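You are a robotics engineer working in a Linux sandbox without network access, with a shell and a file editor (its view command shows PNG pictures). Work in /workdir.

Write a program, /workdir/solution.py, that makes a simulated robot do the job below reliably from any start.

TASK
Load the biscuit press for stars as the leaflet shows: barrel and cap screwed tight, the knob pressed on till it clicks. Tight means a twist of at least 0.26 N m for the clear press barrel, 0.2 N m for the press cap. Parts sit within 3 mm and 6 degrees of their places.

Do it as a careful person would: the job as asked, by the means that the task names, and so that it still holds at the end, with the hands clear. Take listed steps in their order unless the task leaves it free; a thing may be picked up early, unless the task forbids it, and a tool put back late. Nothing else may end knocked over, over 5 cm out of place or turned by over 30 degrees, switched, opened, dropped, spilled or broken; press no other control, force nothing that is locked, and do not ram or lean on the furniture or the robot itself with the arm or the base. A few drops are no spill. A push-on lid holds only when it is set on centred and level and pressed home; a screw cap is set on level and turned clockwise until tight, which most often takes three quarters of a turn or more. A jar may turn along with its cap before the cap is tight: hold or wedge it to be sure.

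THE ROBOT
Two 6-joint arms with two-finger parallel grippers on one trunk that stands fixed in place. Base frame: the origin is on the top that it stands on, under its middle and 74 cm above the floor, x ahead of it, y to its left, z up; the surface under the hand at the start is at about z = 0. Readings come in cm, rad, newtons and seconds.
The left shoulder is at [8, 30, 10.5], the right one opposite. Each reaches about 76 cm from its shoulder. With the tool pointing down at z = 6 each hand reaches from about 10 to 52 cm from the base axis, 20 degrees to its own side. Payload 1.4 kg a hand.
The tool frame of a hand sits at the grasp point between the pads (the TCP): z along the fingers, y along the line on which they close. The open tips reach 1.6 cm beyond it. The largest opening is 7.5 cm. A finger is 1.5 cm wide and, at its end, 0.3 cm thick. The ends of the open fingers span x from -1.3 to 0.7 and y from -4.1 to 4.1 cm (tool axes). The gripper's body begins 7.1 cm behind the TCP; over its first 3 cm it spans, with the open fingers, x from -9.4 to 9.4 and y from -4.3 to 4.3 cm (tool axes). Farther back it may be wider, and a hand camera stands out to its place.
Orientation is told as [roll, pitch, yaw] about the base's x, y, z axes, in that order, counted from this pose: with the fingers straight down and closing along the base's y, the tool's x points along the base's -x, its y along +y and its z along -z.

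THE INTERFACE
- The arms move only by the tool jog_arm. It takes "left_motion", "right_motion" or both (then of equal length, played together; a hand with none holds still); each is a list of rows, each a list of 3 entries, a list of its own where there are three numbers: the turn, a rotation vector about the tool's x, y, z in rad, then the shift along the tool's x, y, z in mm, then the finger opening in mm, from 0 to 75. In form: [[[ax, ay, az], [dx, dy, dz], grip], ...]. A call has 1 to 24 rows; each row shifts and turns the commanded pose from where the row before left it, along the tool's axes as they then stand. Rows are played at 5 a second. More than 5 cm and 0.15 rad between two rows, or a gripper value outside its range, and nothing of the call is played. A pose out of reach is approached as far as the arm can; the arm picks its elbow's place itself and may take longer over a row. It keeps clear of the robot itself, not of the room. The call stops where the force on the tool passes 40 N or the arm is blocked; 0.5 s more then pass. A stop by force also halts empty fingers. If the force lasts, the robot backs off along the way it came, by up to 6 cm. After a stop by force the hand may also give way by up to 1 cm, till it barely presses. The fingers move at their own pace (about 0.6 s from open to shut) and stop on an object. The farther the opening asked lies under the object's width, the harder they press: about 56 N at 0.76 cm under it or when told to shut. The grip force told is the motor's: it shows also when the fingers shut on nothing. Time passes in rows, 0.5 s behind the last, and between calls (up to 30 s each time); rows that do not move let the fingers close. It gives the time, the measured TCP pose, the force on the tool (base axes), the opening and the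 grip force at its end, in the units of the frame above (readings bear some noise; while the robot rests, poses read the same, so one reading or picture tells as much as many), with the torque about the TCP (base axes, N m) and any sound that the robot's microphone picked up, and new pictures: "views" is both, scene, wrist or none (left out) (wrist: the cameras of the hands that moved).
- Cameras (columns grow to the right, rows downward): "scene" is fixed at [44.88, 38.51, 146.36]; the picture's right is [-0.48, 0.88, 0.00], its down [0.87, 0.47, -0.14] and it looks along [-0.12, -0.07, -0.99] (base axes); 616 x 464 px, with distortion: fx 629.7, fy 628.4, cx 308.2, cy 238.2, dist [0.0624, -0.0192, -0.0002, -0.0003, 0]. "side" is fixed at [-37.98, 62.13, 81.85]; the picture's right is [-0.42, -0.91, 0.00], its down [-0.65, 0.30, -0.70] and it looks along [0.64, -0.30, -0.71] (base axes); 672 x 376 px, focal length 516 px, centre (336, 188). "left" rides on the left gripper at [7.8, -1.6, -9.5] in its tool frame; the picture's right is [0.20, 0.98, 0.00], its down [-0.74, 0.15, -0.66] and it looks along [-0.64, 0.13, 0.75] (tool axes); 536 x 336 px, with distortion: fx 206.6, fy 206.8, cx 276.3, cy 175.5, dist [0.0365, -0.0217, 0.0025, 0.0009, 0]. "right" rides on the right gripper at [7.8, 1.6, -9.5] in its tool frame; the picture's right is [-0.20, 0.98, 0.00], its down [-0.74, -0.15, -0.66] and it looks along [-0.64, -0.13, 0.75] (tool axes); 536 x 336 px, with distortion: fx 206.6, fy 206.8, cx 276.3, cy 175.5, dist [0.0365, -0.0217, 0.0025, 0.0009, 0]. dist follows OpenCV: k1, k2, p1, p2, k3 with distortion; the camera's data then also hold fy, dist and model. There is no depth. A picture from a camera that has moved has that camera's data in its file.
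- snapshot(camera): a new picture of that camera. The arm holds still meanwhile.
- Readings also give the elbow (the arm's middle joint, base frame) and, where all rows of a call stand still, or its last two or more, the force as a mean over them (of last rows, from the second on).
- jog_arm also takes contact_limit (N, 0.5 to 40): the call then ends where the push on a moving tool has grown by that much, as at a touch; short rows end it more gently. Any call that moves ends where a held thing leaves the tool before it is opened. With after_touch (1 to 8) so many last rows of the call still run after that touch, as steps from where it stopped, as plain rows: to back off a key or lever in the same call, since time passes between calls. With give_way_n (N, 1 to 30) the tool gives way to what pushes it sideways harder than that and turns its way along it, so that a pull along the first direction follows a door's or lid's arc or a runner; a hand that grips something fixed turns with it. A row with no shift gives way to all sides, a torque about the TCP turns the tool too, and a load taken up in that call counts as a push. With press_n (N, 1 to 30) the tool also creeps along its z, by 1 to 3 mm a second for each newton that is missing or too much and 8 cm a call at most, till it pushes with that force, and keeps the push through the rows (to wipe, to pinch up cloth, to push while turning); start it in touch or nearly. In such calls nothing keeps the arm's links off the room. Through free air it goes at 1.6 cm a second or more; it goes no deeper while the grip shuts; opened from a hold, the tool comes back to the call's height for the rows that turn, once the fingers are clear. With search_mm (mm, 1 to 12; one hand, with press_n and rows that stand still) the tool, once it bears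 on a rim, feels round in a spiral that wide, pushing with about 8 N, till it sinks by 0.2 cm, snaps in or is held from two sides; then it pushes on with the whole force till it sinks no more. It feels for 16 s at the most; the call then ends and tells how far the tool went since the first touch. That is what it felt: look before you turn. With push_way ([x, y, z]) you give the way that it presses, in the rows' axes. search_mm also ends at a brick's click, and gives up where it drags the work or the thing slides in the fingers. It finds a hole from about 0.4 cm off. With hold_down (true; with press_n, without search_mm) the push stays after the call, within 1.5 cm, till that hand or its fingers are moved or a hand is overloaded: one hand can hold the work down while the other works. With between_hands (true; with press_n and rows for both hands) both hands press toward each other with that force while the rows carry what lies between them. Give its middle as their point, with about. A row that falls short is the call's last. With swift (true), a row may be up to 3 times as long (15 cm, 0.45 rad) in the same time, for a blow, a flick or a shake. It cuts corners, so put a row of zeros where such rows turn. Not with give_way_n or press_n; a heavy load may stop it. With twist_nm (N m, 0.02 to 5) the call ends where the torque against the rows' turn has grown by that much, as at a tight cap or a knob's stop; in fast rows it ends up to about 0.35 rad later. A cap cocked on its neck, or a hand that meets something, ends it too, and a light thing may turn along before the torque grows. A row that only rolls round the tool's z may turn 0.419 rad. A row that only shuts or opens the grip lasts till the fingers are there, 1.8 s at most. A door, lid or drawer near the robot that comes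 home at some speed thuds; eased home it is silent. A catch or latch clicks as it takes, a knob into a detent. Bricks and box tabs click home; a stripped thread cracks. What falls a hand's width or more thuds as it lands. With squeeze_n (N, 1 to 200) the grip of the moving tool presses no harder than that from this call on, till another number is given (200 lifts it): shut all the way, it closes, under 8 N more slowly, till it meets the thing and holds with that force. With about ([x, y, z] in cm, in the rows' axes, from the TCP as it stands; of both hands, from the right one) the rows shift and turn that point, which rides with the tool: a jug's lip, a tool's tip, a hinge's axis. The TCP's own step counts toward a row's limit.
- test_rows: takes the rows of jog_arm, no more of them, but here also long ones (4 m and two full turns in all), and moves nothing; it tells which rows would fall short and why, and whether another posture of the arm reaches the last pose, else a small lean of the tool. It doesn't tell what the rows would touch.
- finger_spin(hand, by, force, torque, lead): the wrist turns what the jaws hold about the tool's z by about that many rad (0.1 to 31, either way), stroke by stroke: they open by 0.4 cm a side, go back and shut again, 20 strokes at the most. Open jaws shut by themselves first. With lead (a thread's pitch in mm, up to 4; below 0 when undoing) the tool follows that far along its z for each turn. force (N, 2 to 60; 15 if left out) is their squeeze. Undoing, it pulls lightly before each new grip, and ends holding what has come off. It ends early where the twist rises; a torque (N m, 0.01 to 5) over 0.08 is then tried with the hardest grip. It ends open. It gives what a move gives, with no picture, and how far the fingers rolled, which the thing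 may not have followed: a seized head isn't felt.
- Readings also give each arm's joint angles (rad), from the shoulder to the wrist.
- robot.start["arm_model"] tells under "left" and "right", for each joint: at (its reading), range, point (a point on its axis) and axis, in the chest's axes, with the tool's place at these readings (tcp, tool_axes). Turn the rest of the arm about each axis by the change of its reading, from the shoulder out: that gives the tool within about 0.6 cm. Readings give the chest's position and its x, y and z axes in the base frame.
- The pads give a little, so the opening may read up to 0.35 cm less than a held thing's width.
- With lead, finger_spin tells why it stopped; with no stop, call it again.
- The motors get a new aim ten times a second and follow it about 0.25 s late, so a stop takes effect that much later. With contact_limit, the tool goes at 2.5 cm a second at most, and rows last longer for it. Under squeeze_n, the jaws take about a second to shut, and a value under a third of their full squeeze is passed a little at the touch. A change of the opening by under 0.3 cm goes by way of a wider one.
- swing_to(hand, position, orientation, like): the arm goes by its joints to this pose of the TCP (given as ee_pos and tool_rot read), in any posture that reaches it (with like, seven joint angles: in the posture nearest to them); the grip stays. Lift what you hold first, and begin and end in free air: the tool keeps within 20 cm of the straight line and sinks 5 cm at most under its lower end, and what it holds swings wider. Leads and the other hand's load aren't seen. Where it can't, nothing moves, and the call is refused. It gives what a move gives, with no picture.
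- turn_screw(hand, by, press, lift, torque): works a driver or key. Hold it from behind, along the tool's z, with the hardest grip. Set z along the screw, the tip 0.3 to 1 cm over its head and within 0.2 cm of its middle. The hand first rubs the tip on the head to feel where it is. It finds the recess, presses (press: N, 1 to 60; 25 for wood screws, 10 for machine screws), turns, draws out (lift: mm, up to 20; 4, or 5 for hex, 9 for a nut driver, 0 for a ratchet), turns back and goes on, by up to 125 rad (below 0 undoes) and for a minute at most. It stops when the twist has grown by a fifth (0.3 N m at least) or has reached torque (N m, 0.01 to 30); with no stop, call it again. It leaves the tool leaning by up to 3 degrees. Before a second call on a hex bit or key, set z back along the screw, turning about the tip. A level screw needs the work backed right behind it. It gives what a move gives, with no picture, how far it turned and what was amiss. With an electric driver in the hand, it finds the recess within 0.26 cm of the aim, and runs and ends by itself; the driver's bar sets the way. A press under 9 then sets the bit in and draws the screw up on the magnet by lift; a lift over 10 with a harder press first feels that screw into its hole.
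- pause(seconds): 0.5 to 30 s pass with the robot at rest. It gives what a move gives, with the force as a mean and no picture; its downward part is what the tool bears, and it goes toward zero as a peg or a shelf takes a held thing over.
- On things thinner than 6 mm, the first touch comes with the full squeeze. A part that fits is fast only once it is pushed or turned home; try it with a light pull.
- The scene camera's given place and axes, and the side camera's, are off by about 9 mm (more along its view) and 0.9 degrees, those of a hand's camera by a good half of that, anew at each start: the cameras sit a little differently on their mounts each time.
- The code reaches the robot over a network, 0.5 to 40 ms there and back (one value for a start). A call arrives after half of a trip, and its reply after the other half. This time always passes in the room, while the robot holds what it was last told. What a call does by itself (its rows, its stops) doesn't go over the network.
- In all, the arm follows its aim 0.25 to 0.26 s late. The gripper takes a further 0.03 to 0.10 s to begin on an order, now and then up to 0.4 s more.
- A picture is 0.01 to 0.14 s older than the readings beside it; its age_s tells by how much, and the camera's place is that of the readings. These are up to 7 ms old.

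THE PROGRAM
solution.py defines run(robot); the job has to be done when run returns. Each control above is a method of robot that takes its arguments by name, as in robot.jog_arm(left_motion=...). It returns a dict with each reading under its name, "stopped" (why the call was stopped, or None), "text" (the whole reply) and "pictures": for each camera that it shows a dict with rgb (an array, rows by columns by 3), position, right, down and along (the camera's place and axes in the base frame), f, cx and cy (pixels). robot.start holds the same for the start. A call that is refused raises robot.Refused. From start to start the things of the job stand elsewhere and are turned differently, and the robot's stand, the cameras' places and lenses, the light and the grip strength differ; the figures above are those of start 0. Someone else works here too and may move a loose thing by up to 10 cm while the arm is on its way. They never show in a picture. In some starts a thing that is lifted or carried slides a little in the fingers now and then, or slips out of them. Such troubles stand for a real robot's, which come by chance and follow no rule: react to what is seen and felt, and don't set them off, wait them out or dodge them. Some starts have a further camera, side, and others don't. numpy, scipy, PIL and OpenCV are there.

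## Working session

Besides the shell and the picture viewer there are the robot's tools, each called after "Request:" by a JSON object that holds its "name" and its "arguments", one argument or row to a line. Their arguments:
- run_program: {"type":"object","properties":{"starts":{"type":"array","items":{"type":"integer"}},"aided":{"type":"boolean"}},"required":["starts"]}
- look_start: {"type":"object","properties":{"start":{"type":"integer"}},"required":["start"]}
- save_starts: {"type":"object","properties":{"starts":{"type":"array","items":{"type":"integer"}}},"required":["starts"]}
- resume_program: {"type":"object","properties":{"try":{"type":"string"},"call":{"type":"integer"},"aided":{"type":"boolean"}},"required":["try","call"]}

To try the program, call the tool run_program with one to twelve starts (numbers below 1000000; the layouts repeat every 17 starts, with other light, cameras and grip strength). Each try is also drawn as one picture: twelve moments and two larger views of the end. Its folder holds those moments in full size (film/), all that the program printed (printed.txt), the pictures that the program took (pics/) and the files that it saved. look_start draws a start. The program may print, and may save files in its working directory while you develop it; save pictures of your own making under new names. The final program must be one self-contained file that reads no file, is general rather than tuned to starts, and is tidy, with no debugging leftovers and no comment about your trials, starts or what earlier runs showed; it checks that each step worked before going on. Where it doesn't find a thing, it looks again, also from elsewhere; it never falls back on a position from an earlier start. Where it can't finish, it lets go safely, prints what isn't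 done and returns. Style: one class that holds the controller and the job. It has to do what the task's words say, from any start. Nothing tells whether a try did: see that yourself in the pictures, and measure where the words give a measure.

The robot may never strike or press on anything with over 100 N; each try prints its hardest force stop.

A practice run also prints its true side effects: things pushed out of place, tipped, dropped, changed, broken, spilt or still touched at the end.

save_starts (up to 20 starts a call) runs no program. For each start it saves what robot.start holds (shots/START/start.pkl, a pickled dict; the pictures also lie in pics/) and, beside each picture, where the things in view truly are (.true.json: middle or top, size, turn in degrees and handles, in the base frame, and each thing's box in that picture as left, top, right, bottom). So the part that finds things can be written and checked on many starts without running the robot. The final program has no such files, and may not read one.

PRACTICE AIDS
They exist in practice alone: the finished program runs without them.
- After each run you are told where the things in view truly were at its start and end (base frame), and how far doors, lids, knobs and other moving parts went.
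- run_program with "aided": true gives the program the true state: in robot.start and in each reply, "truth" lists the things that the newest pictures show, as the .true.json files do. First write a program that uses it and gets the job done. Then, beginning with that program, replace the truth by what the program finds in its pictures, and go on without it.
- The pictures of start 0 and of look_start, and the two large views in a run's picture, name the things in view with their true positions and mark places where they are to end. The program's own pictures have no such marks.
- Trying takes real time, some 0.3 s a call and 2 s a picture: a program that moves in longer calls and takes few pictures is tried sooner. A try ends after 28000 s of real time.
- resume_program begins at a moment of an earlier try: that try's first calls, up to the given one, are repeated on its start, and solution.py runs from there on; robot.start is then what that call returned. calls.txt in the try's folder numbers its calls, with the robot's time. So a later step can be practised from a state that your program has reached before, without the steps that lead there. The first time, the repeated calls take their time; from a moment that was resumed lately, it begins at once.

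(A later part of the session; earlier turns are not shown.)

```bash
cd /workdir; cat src/b_vision.py
```

```text
    # ------------------------------------------------------------------ the parts

    @staticmethod
    def make_part(name, slot):
        """Sample a part's section: its rims, its sides, its skin and a map of where it is solid."""
        colour, sections = PARTS[name]
        radius, height = (max(corner[k] for section in sections for corner in section) for k in (0, 1))
        solid = np.zeros((int(height * 50) + 10, int(radius * 50) + 10), np.uint8)
        rims, sides, skin, drums = [], [], [], []
        for section in sections:
            corners = np.array([corner[:2] for corner in section], float)
            along = np.roll(corners, -1, 0) - corners
            normals = unit(along)[:, ::-1] * [1, -1]
            filled = np.where(corners[:, :1] == 0, corners - [0.1, 0], corners)
            cv2.fillPoly(solid, [np.int32(np.round((filled * 50 + 4) * 16))], 1, shift=4)
            for i, corner in enumerate(corners):
                count = max(20, int(corner[0] * 28)) if corner[0] else 0
                rims += [(*corner, (k + 0.5) * 2 * np.pi / count, *normals[i - 1], *normals[i], len(section[i]) == 2)
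                         for k in range(count)]
                if along[i, 1] > 0 and corner[0] > 0:
                    drums.append((max(corner[0], corner[0] + along[i, 0]), corner[1], corner[1] + along[i, 1]))
                count = int(norm(along[i]) / 0.22)
                for k in range(count):
                    r, z = corner + along[i] * (k + 0.5) / count
                    if r and len(section) + i > 2:
                        sides.append((r, z, *normals[i]))
                        skin += [(r, z, (len(skin) + j) * 2.4, *normals[i]) for j in range(int(r * 6))]
        skin = np.array(skin)[np.linspace(0, len(skin) - 1, 120).astype(int)]
        first = len(ARM_SPREAD) + 6 * slot
        return Record(name=name, colour=colour, radius=radius, height=height, rims=np.array(rims).T,
                      sides=np.array(sides).T, skin=skin.T, solid=cv2.erode(solid, np.ones((3, 3))) > 0,
                      drums=drums, slot=slice(first, first + 6), rest=None, parent=None, turns=0, tried=[])

    def known(self):
        return [part for part in self.parts.values() if part.rest is not None]

    def where(self, part, joints=None, state=None):
        """A part's pose: z along its axis, the origin in the middle of its lower end."""
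        state = self.state if state is None else state
        return self.frame_of(part.parent, joints, state) @ nudge(state[..., part.slot]) @ part.rest

    def middle(self, part):
        return apply(self.where(part), Z[None] * part.height / 2)[0]

    def top(self, part):
        return apply(self.where(part), Z[None] * part.height)[0]

    def frame_of(self, parent, joints=None, state=None):
        if parent == 'hand':
            return self.tool(joints, state)
        return self.where(self.parts[parent], joints, state) if parent else np.eye(4)

    def assume(self, part, local, spread, parent=None, pivot=None):
        """Take a part to be at a pose in its parent's frame, give or take a shift and a turn about the pivot."""
        pivot = local[:3, 3] if pivot is None else np.array(pivot, float)
        part.parent, part.rest = parent, pose(-pivot) @ local
        self.state[part.slot] = [*pivot, 0, 0, 0]
        self.covariance[part.slot] = self.covariance[:, part.slot] = 0
        self.doubt(part, spread)

    def doubt(self, part, spread):
        self.covariance[part.slot, part.slot] += np.diag(np.square(spread))

    @staticmethod
    def blocks(part, points, eye):
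        """Whether the part lies on the way from each point to the eye, all in the part's frame."""
        ways, middle, size = unit(eye - points), Z * part.height / 2, np.hypot(part.radius, part.height / 2)
        nearest = ((middle - points) * ways).sum(1)
        close = (norm(points + nearest[:, None] * ways - middle) < size) & (nearest > -size)
        steps = np.maximum(nearest[close, None] - size, 0.07) + np.arange(0, 2 * size, 0.1)
        trail = points[close, None] + steps[..., None] * ways[close, None]
        cells = np.int32(np.stack([trail[..., 2], np.hypot(trail[..., 0], trail[..., 1])], -1) * 50 + 4.5)
        cells = np.clip(cells, 0, np.array(part.solid.shape) - 1)
        close[close] = part.solid[cells[..., 0], cells[..., 1]].any(1)
        return close

    def outline(self, part, eye):
        """Points on the part's edges, their directions, and points on its skin, as seen from the eye."""
        out, bearing = np.hypot(eye[0], eye[1]), np.arctan2(eye[1], eye[0])

        def faces(r, z, angle, nr, nz):
            return nr * (out * np.cos(angle) - r) + nz * (eye[2] - z) > 0

        r, z, angle = part.rims[:3]
        before, after = faces(r, z, angle, *part.rims[3:5]), faces(r, z, angle, *part.rims[5:7])
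        shown = (before != after) | (before & (part.rims[7] > 0))
        points = [revolve(r, z, bearing + angle)[shown]]
        along = [revolve(1, 0, bearing + angle + np.pi / 2)[shown]]
        r, z, nr, nz = part.sides
        cosine = (nr * r + nz * (z - eye[2])) / (nr * out + 1e-9)
        shown = np.abs(cosine) < 1
        for side in (1, -1):
            angle = bearing + side * np.arccos(cosine[shown])
            points.append(revolve(r[shown], z[shown], angle))
            along.append(revolve(-nz[shown], nr[shown], angle))
        r, z, angle = part.skin[:3]
        skin = revolve(r, z, bearing + angle)[faces(*part.skin)]
        points, along = np.vstack(points), np.vstack(along)
        shown = ~self.blocks(part, points, eye)
        return points[shown], along[shown], skin[~self.blocks(part, skin, eye)]

    # ------------------------------------------------------------------ pictures

    def project(self, points):
        """Pixels of points in the camera's frame."""
        flat = points[..., :2] / np.maximum(points[..., 2:], 0.1)
        r2 = np.minimum(flat[..., :1] ** 2 + flat[..., 1:] ** 2, 3)
        k1, k2, p1, p2, k3 = self.distortion
        gain = 1 + r2 * (k1 + r2 * (k2 + r2 * k3)) + 2 * np.clip(flat @ [p2, p1], -1, 1)[..., None]
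        return (flat * gain + r2 * [p2, p1]) * self.focal + self.centre

    def develop(self, picture):
        """Prepare a picture of the hand camera: its colours, and the direction of its edges, sharp and blurred."""
        image = cv2.GaussianBlur(picture['rgb'].astype(np.float32), (0, 0), 0.7)
        dx, dy = (cv2.Sobel(image, -1, k, 1 - k, scale=0.125) for k in (1, 0))
        xx, xy, yy = (dx * dx).sum(2), (dx * dy).sum(2), (dy * dy).sum(2)
        grain = np.dstack([xx - yy, 2 * xy]) / (xx + yy + 40)[..., None]
        crest = (xx + yy) / (cv2.dilate(xx + yy, np.ones((3, 3))) + 1e-3)
        view = Record(joints=self.joints, width=self.width, image=image, grain=grain * np.minimum(1.25 * crest, 1)[..., None],
                      soft=cv2.GaussianBlur(grain, (0, 0), 2) * 1.5)
        self.mask_hand(view)
        return view

    def mask_hand(self, view):
        """Mark the pixels that the hand leaves free."""
        free = np.zeros(view.image.shape[:2], np.uint8)
        free[2:, 2:-2] = 1
        seen = inverse(self.mount @ nudge(self.state[MOUNT]))
        for side in (1, -1):
            corners = self.project(apply(seen, (np.array(FINGER_BULK) + Y * view.width / 2) * [1, side, 1]))
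            cv2.fillConvexPoly(free, cv2.convexHull(np.int32(np.round(corners))), 0)
        free[int(self.project(apply(seen, np.array([[0.7, 0, -5.6]])))[0, 1]):] = 0
        view.free = cv2.erode(free, np.ones((5, 5))) > 0

    @staticmethod
    def unmasked(view, pixels):
        cells = np.int32(np.clip(pixels + 0.5, 0, np.array(view.free.shape[::-1]) - 1))
        return view.free[cells[..., 1], cells[..., 0]]

    def sight(self, part, seen, view, others=()):
        """What a view should show of a part whose pose in the camera's frame is `seen`, in that frame."""
        points, along, skin = self.outline(part, inverse(seen)[:3, 3])
        stride = max(1, int(norm(seen[:3, 3]) / 18), len(points) // 200)
        points, along, skin = apply(seen, points[::stride]), along[::stride] @ seen[:3, :3].T, apply(seen, skin)
        both = np.vstack([points, skin])
        shown = self.unmasked(view, self.project(both))
        for other, placed in others:
            if other is not part and shown.any():
                back = inverse(placed)
                shown[shown] = ~self.blocks(other, apply(back, both[shown]), back[:3, 3])
        shown, skin = shown[:len(points)], skin[shown[len(points):]]
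        return Record(points=points[shown], normals=self.normals(points[shown], along[shown]), skin=skin, colour=part.colour,
                      share=shown.mean() if shown.sum() >= 8 else 0, middle=apply(seen, Z[None] * part.height / 2)[0],
                      gain=1.3 if part is self.held and part.colour == 'white' else 1)

    def normals(self, points, along):
        return unit(self.project(points + 0.01 * along) - self.project(points))[:, ::-1] * [1, -1]

    def finger_sight(self, view, seen):
        """The same for the fingers, given the tool's pose in the camera's frame."""
        points = np.vstack([np.linspace(a, b, count) for a, b, count in FINGER_EDGES]) + Y * view.width / 2
        along = np.vstack([[np.subtract(b, a)] * count for a, b, count in FINGER_EDGES])
        points = apply(seen, np.vstack([points, points * [1, -1, 1]]))
        along = np.vstack([along, along * [1, -1, 1]]) @ seen[:3, :3].T
        return Record(points=points, normals=self.normals(points, along), skin=points[:0], share=1, middle=seen[:3, 3], gain=1)

    @staticmethod
    def coloured(values, colour):
        """How well pixel values fit a colour, from 0 to 1."""
        r, g, b = np.moveaxis(values + 8, -1, 0)
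        margin = {'red': lambda: (r - np.maximum(g, b)) / r - 0.15,
                  'yellow': lambda: np.minimum((g - b) / r - 0.06, np.minimum(g / r - 0.55, 1.08 - g / r)),
                  'green': lambda: np.minimum((g - r) / g - 0.12, (g - b) / g - 0.03),
                  'blue': lambda: np.minimum((b - r) / b - 0.18, (b - g) / b - 0.05),
                  'black': lambda: (150 - values.max(-1)) / 400,
                  'white': lambda: np.minimum(np.minimum(r, b) / 255 - 0.35, 0.3 - np.abs(r - b) / r),
                  'clear': lambda: np.minimum(g / 255 - 0.15, 0.4 - np.abs(r - b) / r)}[colour]()
        return np.clip(margin / 0.08, 0, 1)

    def evidence(self, view, sight, moves, soft=False):
        """How well a view bears out a sight, from 0 to 1, for each of some small moves about its middle."""
        def pixels(points, most):
            points = points[::1 + len(points) // most]
            return self.project(points + moves[:, None, :3] + np.cross(moves[:, None, 3:], points - sight.middle))

        nx, ny = sight.normals[::1 + len(sight.points) // 70].T
        grain = sample(view.soft if soft else view.grain, pixels(sight.points, 70))
        score = np.maximum((grain[..., 0] * (nx * nx - ny * ny) + grain[..., 1] * 2 * nx * ny).mean(1), 0)
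        if len(sight.skin) > 3:
            score = score * self.coloured(sample(view.image, pixels(sight.skin, 24)), sight.colour).mean(1)
        return score * sight.gain

    def lock_on(self, view, sight, covariance):
        """The likeliest move of a sight within its uncertainty, and the evidence for it."""
        values, vectors = np.linalg.eigh(covariance + np.diag([0.04] * 3 + [0] * 3) ** 2)
        root = vectors * np.sqrt(np.maximum(values, 0))
        shift = self.project(sight.points + root.T[:, None, :3] + np.cross(root.T[:, None, 3:], sight.points - sight.middle))
        blur = np.sqrt((norm(shift - self.project(sight.points)) ** 2).mean(1)) + 1e-6
        random, best, reach = np.random.default_rng(0), np.zeros((1, 6)), 1.5 * blur.max()
        while True:
            count = int(np.clip(30 * reach ** 2, 60, 2000))
            tries = best[np.arange(count) % len(best)] + random.normal(size=(count, 6)) * np.minimum(1.5, reach / blur)
            tries = np.vstack([best, tries])
            score = self.evidence(view, sight, tries @ root.T, soft=reach > 2.5)
            order = np.argsort(0.006 * (tries ** 2).sum(1) - score)
            if reach < 0.7:
                return root @ tries[order[0]], score[order[0]]
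            best, reach = tries[order[:5]], min(reach / 2, 3)

    @staticmethod
    def find_edges(view, pixels, normals, reach):
        """Along each normal: how far off the likeliest edge is, and its contrast (above 0 if it brightens)."""
        steps = np.arange(-reach - 0.75, reach + 0.8, 0.25)
        lines = pixels[:, None] + steps[:, None] * normals[:, None]
        profile = sum(sample(view.image, lines + k * normals[:, None, ::-1] * [1, -1]) for k in (-1, 0, 1)) / 3
        slope = profile[:, 4:] - profile[:, :-4]
        contrast, steps = norm(slope), steps[2:-2]
        peaks = (contrast[:, 1:-1] >= contrast[:, :-2]) & (contrast[:, 1:-1] > contrast[:, 2:])
        merit = peaks * np.sqrt(contrast[:, 1:-1]) * np.exp(-(steps[1:-1] / reach) ** 2)
        row, at = np.arange(len(pixels)), merit.argmax(1) + 1
        a, b, c = contrast[row, at - 1], contrast[row, at], contrast[row, at + 1]
        offset = steps[at] + 0.125 * (a - c) / np.minimum(a - 2 * b + c, -1e-3)
        found = merit.max(1) > 0
        return offset * found, b * np.sign(slope[row, at].sum(1)) * found

    # ------------------------------------------------------------------ the filter

    def predict(self, view, state, name):
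        """The sight of a part, or of the fingers, and how it moves with the state."""
        states = state + 1e-5 * np.eye(len(state) + 1, len(state), -1)
        back, part = inverse(self.camera(view.joints, states)), self.parts.get(name)
        if part:
            seen = back @ self.where(part, view.joints, states)
            others = [(other, back[0] @ self.where(other, view.joints, state)) for other in self.known()]
            squeezed = view.width / (2 * part.radius) if part is self.held and name == 'dough' else 1
            sight = self.sight(part, seen[0] * [1, squeezed, 1, 1], view, others)
        else:
            seen = back @ self.tool(view.joints, states)
            sight = self.finger_sight(view, seen[0])
        seen = seen @ pose(apply(inverse(seen[0]), sight.middle[None])[0])
        sight.rates = change(seen[0], seen[1:]).T / 1e-5
        return sight

    def measure(self, view, sight, reach, move):
        """The information matrix and vector that the edges near a moved sight give about a change of the state."""
        arms = sight.points - sight.middle
        points = sight.points + move[:3] + np.cross(move[3:], arms)
        pixels = self.project(points)
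        offset, contrast = self.find_edges(view, pixels, sight.normals, reach)
        pull = np.stack([((self.project(points + 1e-3 * e) - pixels) * sight.normals).sum(1) for e in (X, Y, Z)], 1) / 1e-3
        rows = np.c_[pull, np.cross(arms, pull), np.sign(contrast)]     # the last column: bright sides bloom
        weight = contrast ** 2 / (contrast ** 2 + 150) / (1 + (offset / (0.4 * reach)) ** 2) / 0.7 ** 2
        weight *= min(1, 120 / (weight.sum() + 1e-9))
        h, g = rows.T @ (rows * weight[:, None]), rows.T @ (weight * (offset + rows[:, :6] @ move))
        bloom = h[:6, 6] / (h[6, 6] + 1 / 0.25 ** 2)
        return sight.rates.T @ (h[:6, :6] - np.outer(bloom, h[6, :6])) @ sight.rates, sight.rates.T @ (g[:6] - bloom * g[6])

    def fuse(self, matrix, vector, around):
        """The state and covariance after a measurement that was taken around another state."""
        covariance = np.linalg.solve(np.eye(len(around)) + self.covariance @ matrix, self.covariance)
        covariance = (covariance + covariance.T) / 2
        return self.state + covariance @ (vector + matrix @ (around - self.state)), covariance

    def drift(self, moved):
        """The play in the joints changes as they move."""
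        keep = np.ones(len(self.state))
        keep[PLAY] = np.exp(-np.abs(moved) / 0.03 - norm(moved) / 0.5)
        self.state[PLAY] -= self.lash
        self.state, self.covariance = self.state * keep, self.covariance * np.outer(keep, keep)
        self.covariance[PLAY, PLAY] += np.diag((1 - keep[PLAY] ** 2) * ARM_SPREAD[PLAY] ** 2)
        self.lash = np.clip(self.lash - moved, -LASH, LASH)
        self.state[PLAY] += self.lash

    def root(self, part):
        """The part that a part moves with."""
        return self.parts.get(part.parent, part)

    def jump(self, part):
        """How far a part may slide in the fingers, or be pushed on the table, between two pictures."""
        return SLIDING if part.parent == 'hand' else 0.5 * STANDING + [0, 0, 0, 0, 0, 0.1 * (part.rest[2, 2] < 0.9)]

    def notice(self, view, name):
        """The evidence for a part in view. Its place is doubted if it is near and fits much better a little way off."""
        sight, part = self.predict(view, self.state, name), self.parts.get(name)
        if sight.share < 0.2:
            return None
        usual = sight.rates @ self.covariance @ sight.rates.T
        here = self.lock_on(view, sight, usual)[1]
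        if not part or sight.share < 0.3 or norm(sight.middle) > 24 or (part.height < 1 and part.parent == 'foot'):
            return here
        part = self.root(part)
        rates = sight.rates[:, part.slot] * self.jump(part)
        there = self.lock_on(view, sight, usual + rates @ rates.T)[1]
        if there < max(SURE, here + 0.2):
            return here
        self.doubt(part, self.jump(part))
        self.note(f'JUMP {name} {here:.2f} {there:.2f}')
        return there

    def match(self, view, name):
        """Update the filter by a part, or the fingers, if a view bears it out. Returns the evidence."""
        state, covariance, sight = self.state, self.covariance, self.predict(view, self.state, name)
        move, score = self.lock_on(view, sight, sight.rates @ covariance @ sight.rates.T) if sight.share else (None, 0)
        for reach in (2.5, 2, 1.5):
            if score > SEEN and sight.share:
                state, covariance = self.fuse(*self.measure(view, sight, reach, move), state)
                sight, move = self.predict(view, state, name), np.zeros(6)
        self.state, self.covariance = state, covariance
        return score

    def track(self, view, names):
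        """Match all that is in a view. The plainest come first, as each match narrows the search for the next."""
        scores = {name: score for name in names if (score := self.notice(view, name)) is not None}
        view.shown = {name: self.match(view, name) for name in sorted(scores, key=scores.get, reverse=True)}
        self.mask_hand(view)

    # ------------------------------------------------------------------ searching the pictures

    def lying(self, part):
        """A part's pose on its side, with all that is mounted on it: its top towards x, its middle over the origin."""
        rims = [part.rims[:2]] + [other.rims[:2] + [[0], [SEATS[other.name]]] for other in self.known()
                                  if other.parent == part.name]
        tilts, (r, z) = np.arange(55, 125, 0.25) * DEG, np.hstack(rims)[..., None]
        lowest = r * np.sin(tilts) - (z - part.height / 2) * np.cos(tilts)
        stable = (lowest.max(0) + (z.max() - part.height) / 2 * np.cos(tilts)).argmin()
        return pose(Z * lowest[:, stable].max(), turn(Y * tilts[stable])) @ pose(-Z * part.height / 2)

    @staticmethod
    def worth(sight):
        """How much a sight counts: less where it is far off or partly hidden."""
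        return min(1, sight.share + 0.2) * min(1, (30 / norm(sight.middle)) ** 0.5)

    def scan(self, part, attitude, views, area):
        """For each place of the table's grid: how much the views suggest that the part is there in an attitude."""
        offsets = (TABLE[:CELL, :CELL] - TABLE[:CELL, :CELL].mean((0, 1))).reshape(-1, 3)
        cells = np.argwhere(area.reshape(len(area) // CELL, CELL, -1, CELL).any((1, 3))) * CELL
        placed = pose(TABLE[cells[:, 0], cells[:, 1]] - offsets[0]) @ attitude
        total = np.zeros(area.shape)
        for view in views:
            back = inverse(self.camera(view.joints))
            moves = np.c_[offsets @ back[:3, :3].T, 0 * offsets]
            middles = apply(back @ placed, Z[None] * part.height / 2) + moves[:, :3]
            shown = self.unmasked(view, self.project(middles)) & (middles[..., 2] > 4) & (norm(middles) < FAR)
            scores, worths = np.zeros((2, *area.shape), np.float32)
            for k in np.flatnonzero(shown.any(1)):
                sight, (i, j) = self.sight(part, back @ placed[k], view), cells[k]
                if sight.share > 0.3:
                    scores[i:i + CELL, j:j + CELL].flat = self.evidence(view, sight, moves, soft=True)
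                    worths[i:i + CELL, j:j + CELL].flat = self.worth(sight) * shown[k]
            total += worths * (0.7 * cv2.dilate(scores, np.ones((3, 3))) + 0.3 * scores - 0.22)
        return total * area

    def suppose(self, part, local, spread, views, parent=None):
        """How well the views bear out that a part is near a pose, and what would follow from it."""
        before = self.state, self.covariance, part.rest, part.parent
        self.state, self.covariance = self.state.copy(), self.covariance.copy()
        self.assume(part, local, spread, parent, apply(local, Z[None] * part.height / 2)[0])
        sights = [(self.predict(view, self.state, part.name), view) for view in views]
        sights = [(self.worth(sight) ** 3, view) for sight, view in sights if sight.share > 0.3 and norm(sight.middle) < FAR]
        total = np.array([0, 0.1])
        for worth, view in sorted(sights, key=lambda pair: -pair[0])[:5]:
            self.drift(np.full(6, 0.5))
            score = self.match(view, part.name)
            self.doubt(part, np.multiply(spread, 0.5 * (score < SURE)))
            total += worth * np.array([score, 1])
        self.drift(np.full(6, 0.5))
        find = Record(score=total[0] / total[1], place=self.middle(part), belief=(self.state, self.covariance, part.rest, parent))
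        self.state, self.covariance, part.rest, part.parent = before
        return find

    def candidates(self, part, attitudes, views, area):
        """The likeliest finds of a part in some attitudes. What lies on its side is tried both ways round."""
        maps, finds = np.array([self.scan(part, attitude, views, area) for attitude in attitudes]), []
        least = 0.02
        for _ in range(6):
            if maps.max() > least:
                k, i, j = np.unravel_index(maps.argmax(), maps.shape)
                for attitude in attitudes[k % 12::12]:
                    spread = [0.8, 0.8, 0.02, 0, 0, 0.12 * (attitude[2, 2] < 0.9)]
                    finds.append(self.suppose(part, pose(TABLE[i, j]) @ attitude, spread, views))
                least = max(least, 0.4 * maps.max() * (finds[-1].score > SEEN))
                maps[:, norm(TABLE - TABLE[i, j]) < 2] = 0
        return finds

    def search(self, part, views, around=(0, 0, 0), within=99):
        """The best find of a part in the views: upright, in its seat or else lying."""
        near = (np.abs(norm(TABLE - self.base) - 39) < 31) & (norm(TABLE - np.multiply(around, [1, 1, 0])) < within)
        for other in self.known():
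            if other is not part and other.parent is None:
                near &= self.to_part(other, TABLE + 0.2 * Z + self.where(other)[2, 3] * Z) > 0.7 * part.radius
        table = near & (self.to_room(TABLE + 0.5 * Z) > 0)
        finds = [Record(score=0)]
        if part.height < 1:
            finds += self.candidates(part, [pose(Z * REST)], views, table if self.rest is None else near & ~table)
        if part.height > 1 or self.rest is not None:
            finds += self.candidates(part, [pose()], views, table)
        if part.name in SEATS and part is self.busy:
            spread = [0.15, 0.15, 0.4, 0.2, 0.2, 0] if part.height < 1 else [0.1, 0.1, 0.4, 0.02, 0.02, 0]
            finds.append(self.suppose(part, pose(Z * (SEATS[part.name] + 0.3)), spread, views, 'foot'))
        if part.height > 1 and max(find.score for find in finds) < SURE:
            finds += self.candidates(part, pose(axes=turn(np.arange(0, 360, 15)[:, None] * DEG * Z)) @ self.lying(part), views, table)
        return max(finds, key=lambda find: find.score)

    def find_leaflet(self, views):
        """Fit the leaflet's lower edge and sides. It leans back on the right of the parts, facing them."""
        edges = np.linspace([(-21, 0, 0), (-21, 0, 0), (21, 0, 0)], [(21, 0, 0), (-21, 0, 24), (21, 0, 24)], 14, axis=1)
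        random, spread = np.random.default_rng(0), np.array([20, 10, 20 * DEG])
        tries = [38, -2, 0] + random.uniform(-1, 1, (12000, 3)) * spread
        for size in (0.06, 0.04, 0.02, 0.01, 0.005):
            frames = pose(tries * [1, 1, 0], turn(tries[:, 2:] * Z) @ turn(X * 35.5 * DEG))
            scores = np.zeros(len(tries))
            for view in views:
                points = apply(inverse(self.camera(view.joints)) @ frames, edges.reshape(-1, 3)).reshape(-1, *edges.shape)
                pixels = self.project(points)
                dx, dy = np.moveaxis(unit(np.gradient(pixels, axis=2)), -1, 0)
                grain = sample(view.soft, pixels)
                shown = self.unmasked(view, pixels) & (points[..., 2] > 5)
                scores += (shown * (grain[..., 0] * (dy * dy - dx * dx) - grain[..., 1] * 2 * dx * dy)).sum((1, 2))
            best = tries[np.argsort(-scores)[:int(800 * size)]]
            tries = np.vstack([best, best[np.arange(1000) % len(best)] + random.normal(size=(1000, 3)) * size * spread])
        self.leaflet = frames[scores.argmax()]

    def find_rest(self):
        """The rest lies under the row of discs."""
        row = np.array([self.middle(part) * [1, 1, 0] for part in self.known() if part.height < 1])
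        along = np.linalg.svd(row - row.mean(0))[2][0]
        self.rest = pose(row.mean(0), turn(Z * np.arctan2(along[1], along[0])))
```

```bash
cd /workdir; cat src/c_motion.py; cat src/e_job.py
```

```text
    # ------------------------------------------------------------------ moving

    def read(self, reply):
        joints = np.array(reply[self.side + '_joint angles'])[JOINTS]
        self.drift(joints - self.joints)
        self.joints, self.reply = joints, reply
        self.width = min(reply[self.side + '_grip_width'], 7.5)

    def strain(self, joints):
        """How far the joints' aim has to lie beyond them for the pads to push straight down."""
        pivots, axes = self.skeleton(joints)
        return np.cross(axes, apply(self.tool(joints), PAD[None]) - pivots) @ -Z * self.push / STIFFNESS

    def rows(self, path, pace):
        """The rows that lead through some joint angles with the joints' friction allowed for, and their last aim."""
        path = np.vstack([self.joints, np.reshape(path, (-1, 6))])
        lag, aims = np.clip(self.aim - self.bias - self.joints, -FRICTION, FRICTION), [self.aim]
        for before, joints in zip(path, path[1:]):
            lag = np.clip(lag + 8 * (joints - before), -FRICTION, FRICTION)
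            aim = joints + lag + self.bias + self.strain(joints)
            aims.append(np.clip(aim, self.limits[:, 0] + 0.004, self.limits[:, 1] - 0.004))
        dense = np.linspace(aims[:-1], aims[1:], 20, endpoint=False, axis=1).reshape(-1, 6)
        dense = np.vstack([dense, aims[-1]])
        poses = self.reading(dense)
        steps = change(poses[:-1], poses[1:])
        progress = np.r_[0, np.cumsum(np.maximum(norm(steps[:, :3]) / pace, norm(steps[:, 3:]) / 0.135) + 1e-9)]
        marks = np.linspace(0, progress[-1], int(progress[-1]) + 2)
        poses = self.reading(np.stack([np.interp(marks, progress, column) for column in dense.T], 1))
        steps = change(np.eye(4), inverse(poses[:-1]) @ poses[1:])
        return [[step[3:].tolist(), (step[:3] * 10).tolist(), 10 * self.opening] for step in steps], aims[-1]

    def play(self, path=(), pace=3.5, look=False, **options):
        """Move through some joint angles, or only the fingers. Returns why the arm did not get there, if it didn't."""
        still = [[[0, 0, 0], [0, 0, 0], 10 * self.opening]]
        rows, aim = self.rows(path, pace) if len(path) else (still, self.aim)
        rows += still * look
        for first in range(0, len(rows), 24):
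            views = {'views': 'wrist'} if look and first + 24 >= len(rows) else {}
            self.read(self.robot.jog_arm(**{self.side + '_motion': rows[first:first + 24]}, **views, **options))
            heard = str(self.reply.get('heard'))
            self.clicked |= self.busy is self.parts['knob'] and ('snap' in heard or 'click' in heard)
            trouble = self.reply['stopped'] or ('out of reach' if 'out of reach' in self.reply['text'] else None)
            if trouble:
                break
        self.aim = aim
        if trouble:
            self.aim, self.bias = self.joints, np.zeros(6)
        if self.held and self.width < self.held.width - 0.5:
            part, self.held = self.held, None
            self.assume(part, pose(self.middle(part) * [1, 1, 0]), 0.1 * STANDING)
            raise Failed(f'the {part.name} slipped out of the fingers')
        if look:
            self.look(None if trouble else self.reply)
        return trouble

    def look(self, reply=None):
        """Take in a picture of the hand camera."""
        reply = reply or self.robot.snapshot(camera=self.side)
        view = self.develop(reply['pictures'][self.side])
        if self.held:
            self.doubt(self.held, [0.02, 0.005, 0.02, 0.1 * DEG, 0.3 * DEG, 0.1 * DEG])
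        bearing = max(norm(np.array(self.reply[self.side + '_ft_force'])) - 4, 0)     # a push bends the arm
        self.covariance[PLAY, PLAY] += np.eye(6) * (0.1 * DEG * bearing) ** 2
        self.track(view, [part.name for part in self.known()] + ['fingers'] * self.surveying)
        self.view = view

    def fingers(self, opening, **options):
        self.opening = float(np.clip(opening, 0, 7.5))
        return self.play(**options)

    def reach(self, goal, about=None):
        """Joint angles for poses of the tool, tilted outward about a point as far as the joints' ends demand."""
        about = goal[..., :3, 3] if about is None else about
        across = unit(np.cross(goal[..., :3, 3] - self.base, Z))
        tilts = np.r_[0:8:1, 8:20:2, 20:50:4].reshape(-1, *[1] * across.ndim) * DEG
        joints, room = self.solve(pose(about, turn(across * tilts)) @ pose(-about) @ goal)
        first = (room > 0.015).argmax(0)
        return np.take_along_axis(joints, first[None, ..., None], 0)[0], room.max(0) > 0.015

    def glide(self, goal, pace=1.0, **options):
        """Move the tool straight to a pose."""
        start = self.tool()
        way = change(start, goal)
        steps = way * np.linspace(0, 1, 2 + int(max(norm(way[:3]) / 0.8, norm(way[3:]) / 0.1)))[1:, None]
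        path, possible = self.reach(pose(start[:3, 3] + steps[:, :3], turn(steps[:, 3:]) @ start[:3, :3]))
        if not possible.all():
            raise Failed('a place is out of reach')
        return self.play(path, pace, **options)

    def trim(self, point, place):
        """The turns of the base, the shoulder and the wrist's pitch that take a point of the tool to a place."""
        at, (pivots, axes), turns = apply(self.tool(), point[None])[0], self.skeleton(self.joints), np.zeros(6)
        turns[[0, 1, 3]] = np.linalg.solve(np.cross(axes, at - pivots)[[0, 1, 3]].T, place - at)
        return turns

    def shift(self, turns, **options):
        """Turn the joints a little, making up for what a load keeps them short of their aim."""
        excess = self.aim - self.bias - self.joints
        self.bias = self.bias + excess - np.clip(excess, -FRICTION, FRICTION)
        return self.play([self.joints + turns], **options)

    def settle(self, point, place, fine=0.0017, height=True):
        """Creep till a point of the tool is at a place, or would get there by the shoulder alone.

        Every joint that moves adds its own stick and slip, so only those move that have to."""
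        for count in range(7):
            turns = self.trim(point, place)
            turns *= np.abs(turns) > [fine, 3 * fine if height else np.inf, 0, fine, 0, 0]
            if not turns.any() or norm(apply(self.tool(), point[None])[0] - place) < 45 * fine:
                break
            self.shift(0.85 * turns)
        return count == 0

    # ------------------------------------------------------------------ keeping clear

    def spheres(self, joints, opening, load=None):
        """Spheres that cover the fingers, the hand, a load (points in the tool's frame) and the arm."""
        finger = FINGER_SPHERES + [0, opening / 2, 0, 0]
        load = np.zeros((0, 3)) if load is None else load
        hand = np.vstack([finger, finger * [1, -1, 1, 1], np.c_[load, np.full(len(load), 0.05)], HAND_SPHERES])
        points, axes = self.skeleton(joints)
        points[..., 2, 2] -= np.interp(joints[..., 2], *ELBOW_DROP)
        arm = [points[..., j, :] + share * (points[..., j + 1, :] - points[..., j, :])
               for j, shares in ((1, (0.4, 0.6, 0.8)), (2, (0, 0.2, 0.4, 0.6, 0.8)), (3, (0, 1))) for share in shares]
        arm = np.stack(arm + [points[..., 4, :] + 3.5 * axes[..., 4, :]], -2)
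        return np.concatenate([apply(self.tool(joints), hand[:, :3]), arm], -2), np.r_[hand[:, 3], [3.8] * arm.shape[-2]]

    @staticmethod
    def to_drum(points, radius, low, high):
        """Distance from points to an upright cylinder on the z axis."""
        out = np.maximum(np.hypot(points[..., 0], points[..., 1]) - radius, 0)
        return np.hypot(out, np.maximum(np.maximum(low - points[..., 2], points[..., 2] - high), 0))

    def to_part(self, part, points, placed=None):
        points = apply(inverse(self.where(part) if placed is None else placed), points)
        return np.min([self.to_drum(points, *drum) for drum in part.drums], 0)

    def to_room(self, points):
        """Distance from points to the trunk, the space behind it, the leaflet and the disc rest."""
        def to_box(frame, low, high):
            local = apply(inverse(frame), points)
            return norm(np.maximum(np.maximum(low - local, local - high), 0))

        gaps = [self.to_drum(points, 6, 0, 9), self.to_drum(points, 3, 0, 150),
                to_box(np.eye(4), np.array([-99, -99, 0]), np.array([-14.5, 12, 11.5])),
                to_box(np.eye(4), np.array([-99, -99, 0]), np.array([-19, 13, 18]))]
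        if self.leaflet is not None:
            gaps.append(to_box(self.leaflet, np.array([-22, -30, -1]), np.array([22, 0.6, 33])))
        if self.rest is not None:
            gaps += [to_box(self.rest, np.array([-14.5, -3, 0]), np.array([14.5, 3, 0.7])),
                     to_box(self.rest, np.array([-14.5, -1.2, 0]), np.array([14.5, 1.2, REST]))]
        return np.min(gaps, 0)

    def to_arm(self, joints, points):
        """How far points are outside the space that the robot keeps free round the upper arm and its base."""
        shoulder, elbow = np.moveaxis(self.skeleton(joints)[0][..., None, 1:3, :], -2, 0)
        upper, points = unit(elbow - shoulder), points - shoulder
        along = np.clip((points * upper).sum(-1), 0, 26)[..., None]
        plate = norm(np.maximum(np.abs(points + shoulder - self.base) - [0.4, 7.6, 4.1], 0))
        return np.minimum(norm(points - along * upper) - 5.2, plate - 4.4)

    def leeway(self, joints):
        """About how far the hand is from where the robot would refuse to go."""
        return (self.to_arm(joints, apply(self.reading(joints), OPEN_HAND[:, :3])) - OPEN_HAND[:, 3]).min(-1)

    def clearance(self, joints, opening=None, load=None, skip=(), straddled=None):
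        """The least gap between the arm with its load and everything else, at each set of joint angles."""
        centres, radii = self.spheres(joints, self.opening if opening is None else opening, load)
        fingers, loaded = 2 * len(FINGER_SPHERES), 2 * len(FINGER_SPHERES) + (0 if load is None else len(load))
        floor = np.where(np.arange(len(radii)) < loaded, -3 if straddled else 0, 0.8)
        gaps = np.minimum(self.to_room(centres), centres[..., 2] - floor)
        gaps[..., :loaded] = np.minimum(gaps[..., :loaded], self.to_arm(joints, centres[..., :loaded, :]) + 1.5)
        for part in self.known():
            if self.root(part) is not self.held and part.name not in skip:
                first = fingers if straddled and self.root(part) is self.root(straddled) else 0
                gaps[..., first:] = np.minimum(gaps[..., first:], self.to_part(part, centres[..., first:, :]))
        return np.minimum((gaps - radii).min(-1), 4)

    def members(self, part):
        return [other for other in self.known() if self.root(other) is part or other is part]

    def hull(self, part):
        """Points that cover a part and all that is mounted on it."""
        return np.vstack([apply(self.where(member), revolve(radius, z, np.arange(8) * np.pi / 4))
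                          for member in self.members(part) for radius, low, high in member.drums
                          for z in np.linspace(low, high, 1 + int((high - low + 1.5) / 2))])

    def load(self):
        return apply(inverse(self.tool()), self.hull(self.held)) if self.held else None

    def grasped(self):
        """The held part's pose in the tool's frame."""
        return inverse(self.tool()) @ self.where(self.held)

    def column(self, joints, rise=None):
        """Joint angles that raise the tool straight from a pose as far as it can go, and the heights that they reach."""
        start = self.tool(joints)
        rise = rise or max(1.5, 32.5 - start[2, 3])
        rises = np.linspace(0, rise, 2 + int(rise / 1.5))
        path, possible = self.reach(pose(rises[:, None] * Z) @ start)
        path[0], possible[0] = joints, True
        count = np.cumprod(possible).sum()
        return path[:count], start[2, 3] + rises[:count]

    def rise(self, height, look=True):
        self.play(self.column(self.joints, max(height, 0.5))[0][1:], 1.5, look)

    def route(self, goal, straddled=None):
        """A clear path to some joint angles, if there is one: up, across and down, no higher than need be."""
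        load = self.load()
        (up, up_heights), (down, down_heights) = self.column(self.joints), self.column(goal)
        gaps = [self.clearance(path, load=load, straddled=straddled) for path in (up, down)]
        gaps = [np.minimum.accumulate(np.where(gap > min(gap[0] - 0.15, 1.2), 4, gap)) for gap in gaps]
        best, widest = None, 0.3
        for height in np.arange(3, 34, 3):
            i, j = (max(np.searchsorted(heights, height) - 1, 0) for heights in (up_heights, down_heights))
            for shares, posture in DETOURS[:1 if height < 31 else None]:
                ends = up[i] + np.outer([0, *shares, 1], down[j] - up[i])
                ends[1:-1, 1:5] = posture
                across = np.linspace(ends[:-1], ends[1:], 4 + int(np.abs(np.diff(ends, axis=0)).max() / 0.05), axis=1).reshape(-1, 6)
                gap = min(self.clearance(across, load=load).min(), self.leeway(across).min() + 0.3, gaps[0][i], gaps[1][j])
                if gap > widest:
                    best, widest = np.vstack([up[1:i + 1], across[1:], down[:j][::-1]]), gap
                if gap > 1.8:
                    return best
        return best

    def travel(self, goal, look=True, straddled=None):
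        """Go to some joint angles by a clear path."""
        self.bias = np.clip(self.bias, -0.01, 0.01)
        path = self.route(goal, straddled)
        if path is None:
            raise Failed('no clear way for the arm')
        trouble = self.play(path, 3 if self.held else 4.5, look)
        if trouble and np.abs(self.joints - goal).max() > 0.08:
            raise Failed(f'the arm was held up ({trouble})')


    # ------------------------------------------------------------------ the steps of the leaflet

    def stand_foot(self, foot, slack=0.3):
        """See that the foot stands upright where there is room to work on it."""
        place = self.free_places(foot, slack)[0]
        if self.held is foot or norm(place - self.where(foot)[:3, 3]) > 0.5:
            self.take(foot, place)
            self.set_down(0)

    def lay_in(self, part):
        """Drop a flat part into the foot, from as low as the fingertips allow."""
        foot = self.parts['foot']
        if part.parent == 'foot':
            self.flatten(part)
        else:
            heading = self.approach(part, foot)
            self.hover(foot, heading, self.above_tips() + 0.22)
            level = self.above_tips() + 0.22
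            self.creep_over(lambda: self.top(foot) + level * Z, 0)
            self.lower(self.top(foot) + level * Z, 0)
            self.settle(self.grasped()[:3, 3], self.top(foot) + level * Z, fine=0.0025, height=False)
            self.leave()
        if not self.seated(part):
            raise Failed(f'the {part.name} does not lie flat in the foot')

    def flatten(self, part):
        """Push a flat part that has caught on the foot's rim inward, with the fingertips just above the rim."""
        foot = self.parts['foot']
        lean, grips = self.where(part)[:3, 2], self.grips(foot.height + 1.1, (0, 8, 16))
        across = np.arctan2(lean[1], lean[0]) + np.array([[-1], [1]]) * np.pi / 2
        spins = pose(axes=self.where(foot)[:3, :3].T @ turn(across * Z))
        index = self.best(*self.rate(self.where(foot) @ spins[:, None] @ grips, 1.5, opening=7.5, straddled=foot))
        if not index:
            raise Failed(f'no room to push the {part.name} in')
        self.reach_for(foot, spins[index[0]], grips[index[1]])
        self.fingers(5.05)
        self.fingers(6.5)
        self.assume(part, pose(Z * SEATS[part.name]), [0.1, 0.1, 0.15, 2 * DEG, 2 * DEG, 0], 'foot')
        self.rise(3)

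    def screw_on(self, part):
        """Set a part on its thread, screw it down on the table and tighten it between the hands."""
        foot, rod = self.parts['foot'], self.parts['plunger']
        if part.parent == 'foot':
            self.grip_in_place(part)
            self.shut(part)
        else:
            heading = self.approach(part, rod if part.name == 'cap' else foot)
            if part.name == 'cap':
                self.insert(rod, heading, 1.4, 0.6)
            self.insert(self.parts['barrel'] if part.name == 'cap' else foot, heading, 0, 0.2 + 0.2 * (part.name == 'cap'))
            self.held, part.turns = None, 0
            self.assume(part, pose(Z * (SEATS[part.name] + TURNS * PITCH)), [0.05, 0.05, 0.1, 0, 0, 0], 'foot')
        self.checkpoint(part.name + '_on')
        self.screw(part, max(TURNS + 0.15 - part.turns, 0.5))
        self.checkpoint(part.name + '_screwed')
        self.lift_press(part)
        tight = self.tighten()
        self.set_down()
        if not tight:
            raise Failed(f'the {part.name} is not tight')

    def slide_in(self, part):
        """Lower a part into the barrel, or over the rod, as far as the fingers can follow it."""
        if part.parent == 'foot':
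            return
        target = self.parts['plunger' if part.name == 'sleeve' else 'barrel']
        heading = self.approach(part, target)
        self.insert(target, heading, 0, 0.6)
        level = SEATS[part.name] + 0.1
        if part.name == 'dough':
            level = max(level, self.top(target)[2] + 0.4 + self.above_tips())
        self.glide(self.bring(self.top(target) * [1, 1, 0] + level * Z, heading), pace=0.6, look=True)
        self.note('in')
        if self.where(part)[2, 3] > level + 0.8:
            raise Failed(f'the {part.name} is stuck')
        self.leave()

    def press_on(self, knob):
        """Set the knob on the rod and push, harder and harder, till it clicks."""
        rod = self.parts['plunger']
        if knob.parent == 'foot':
            self.shut_on(knob, *self.grip_in_place(knob))
        else:
            self.insert(rod, self.approach(knob, rod), 0, 0.6)
        for push in (8, 14, 20, 26, 32):
            if not self.clicked:
                self.bear(push)
        self.note(f'pushed {self.push} {self.clicked}')
        self.bear(0)
        self.leave()
        if not self.clicked:
            raise Failed('the knob has not clicked')

    # ------------------------------------------------------------------ the job

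    def recover(self, part):
        """After a mishap: get the hands free of the press, and see anew where it and the part in work are."""
        foot = self.parts['foot']
        self.other.withdraw()
        if self.push:
            self.bear(0)
        if not self.held:
            self.fingers(max(self.opening, self.width + 1.6))
        lowest = apply(self.tool(), self.load() if self.held else TIPS)[:, 2].min()
        close = norm((self.tool()[:3, 3] - self.middle(foot))[:2]) < 8 and self.held is not foot
        self.rise(max(12, close * self.hull(foot)[:, 2].max()) + 1.5 - lowest)
        if self.held is foot:
            return
        views = self.locate(foot, [self.view])
        if self.root(part) not in (foot, self.held) or part.parent == 'foot' and part.height < 1:
            self.locate(part, views)

    def attempt(self, step, part):
        """Carry out a step, trying again after mishaps."""
        self.busy = part
        for tries in range(6):
            try:
                if tries:
                    self.recover(part)
                    self.stand_foot(self.parts['foot'], slack=1.2)
                return step(part)
            except (Failed, self.robot.Refused) as trouble:
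                self.note(f'FAILED {trouble}')
                if tries == 5 or isinstance(trouble, Missing):
                    raise Failed(str(trouble)) from trouble

    def stand_back(self):
        """Set down whatever is still held, and take the hands away."""
        self.push = 0
        self.other.withdraw()
        if self.held:
            self.set_down()
        self.fingers(7.5)
        self.rise(3)

    def steps(self):
        return [('foot', self.stand_foot), ('star disc', self.lay_in), ('ring', self.lay_in), ('barrel', self.screw_on),
                ('dough', self.slide_in), ('plunger', self.slide_in), ('cap', self.screw_on), ('sleeve', self.slide_in),
                ('knob', self.press_on)]

    def work(self):
        steps = self.steps()
        try:
            self.survey()
            self.other.get_ready(self.leaflet)
            while steps:
                name, step = steps[0]
                self.checkpoint(name)
                self.attempt(step, self.parts[name])
                steps.pop(0)
            print('The press is loaded for stars.')
        except (Failed, self.robot.Refused) as trouble:
            print(f'Stopped because {trouble}. Not done: ' + ', '.join(name for name, _ in steps) + '.')
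        try:
            self.stand_back()
        except (Failed, self.robot.Refused) as trouble:
            print(f'Could not stand back because {trouble}.')


def run(robot):
    BiscuitPress(robot).work()
```

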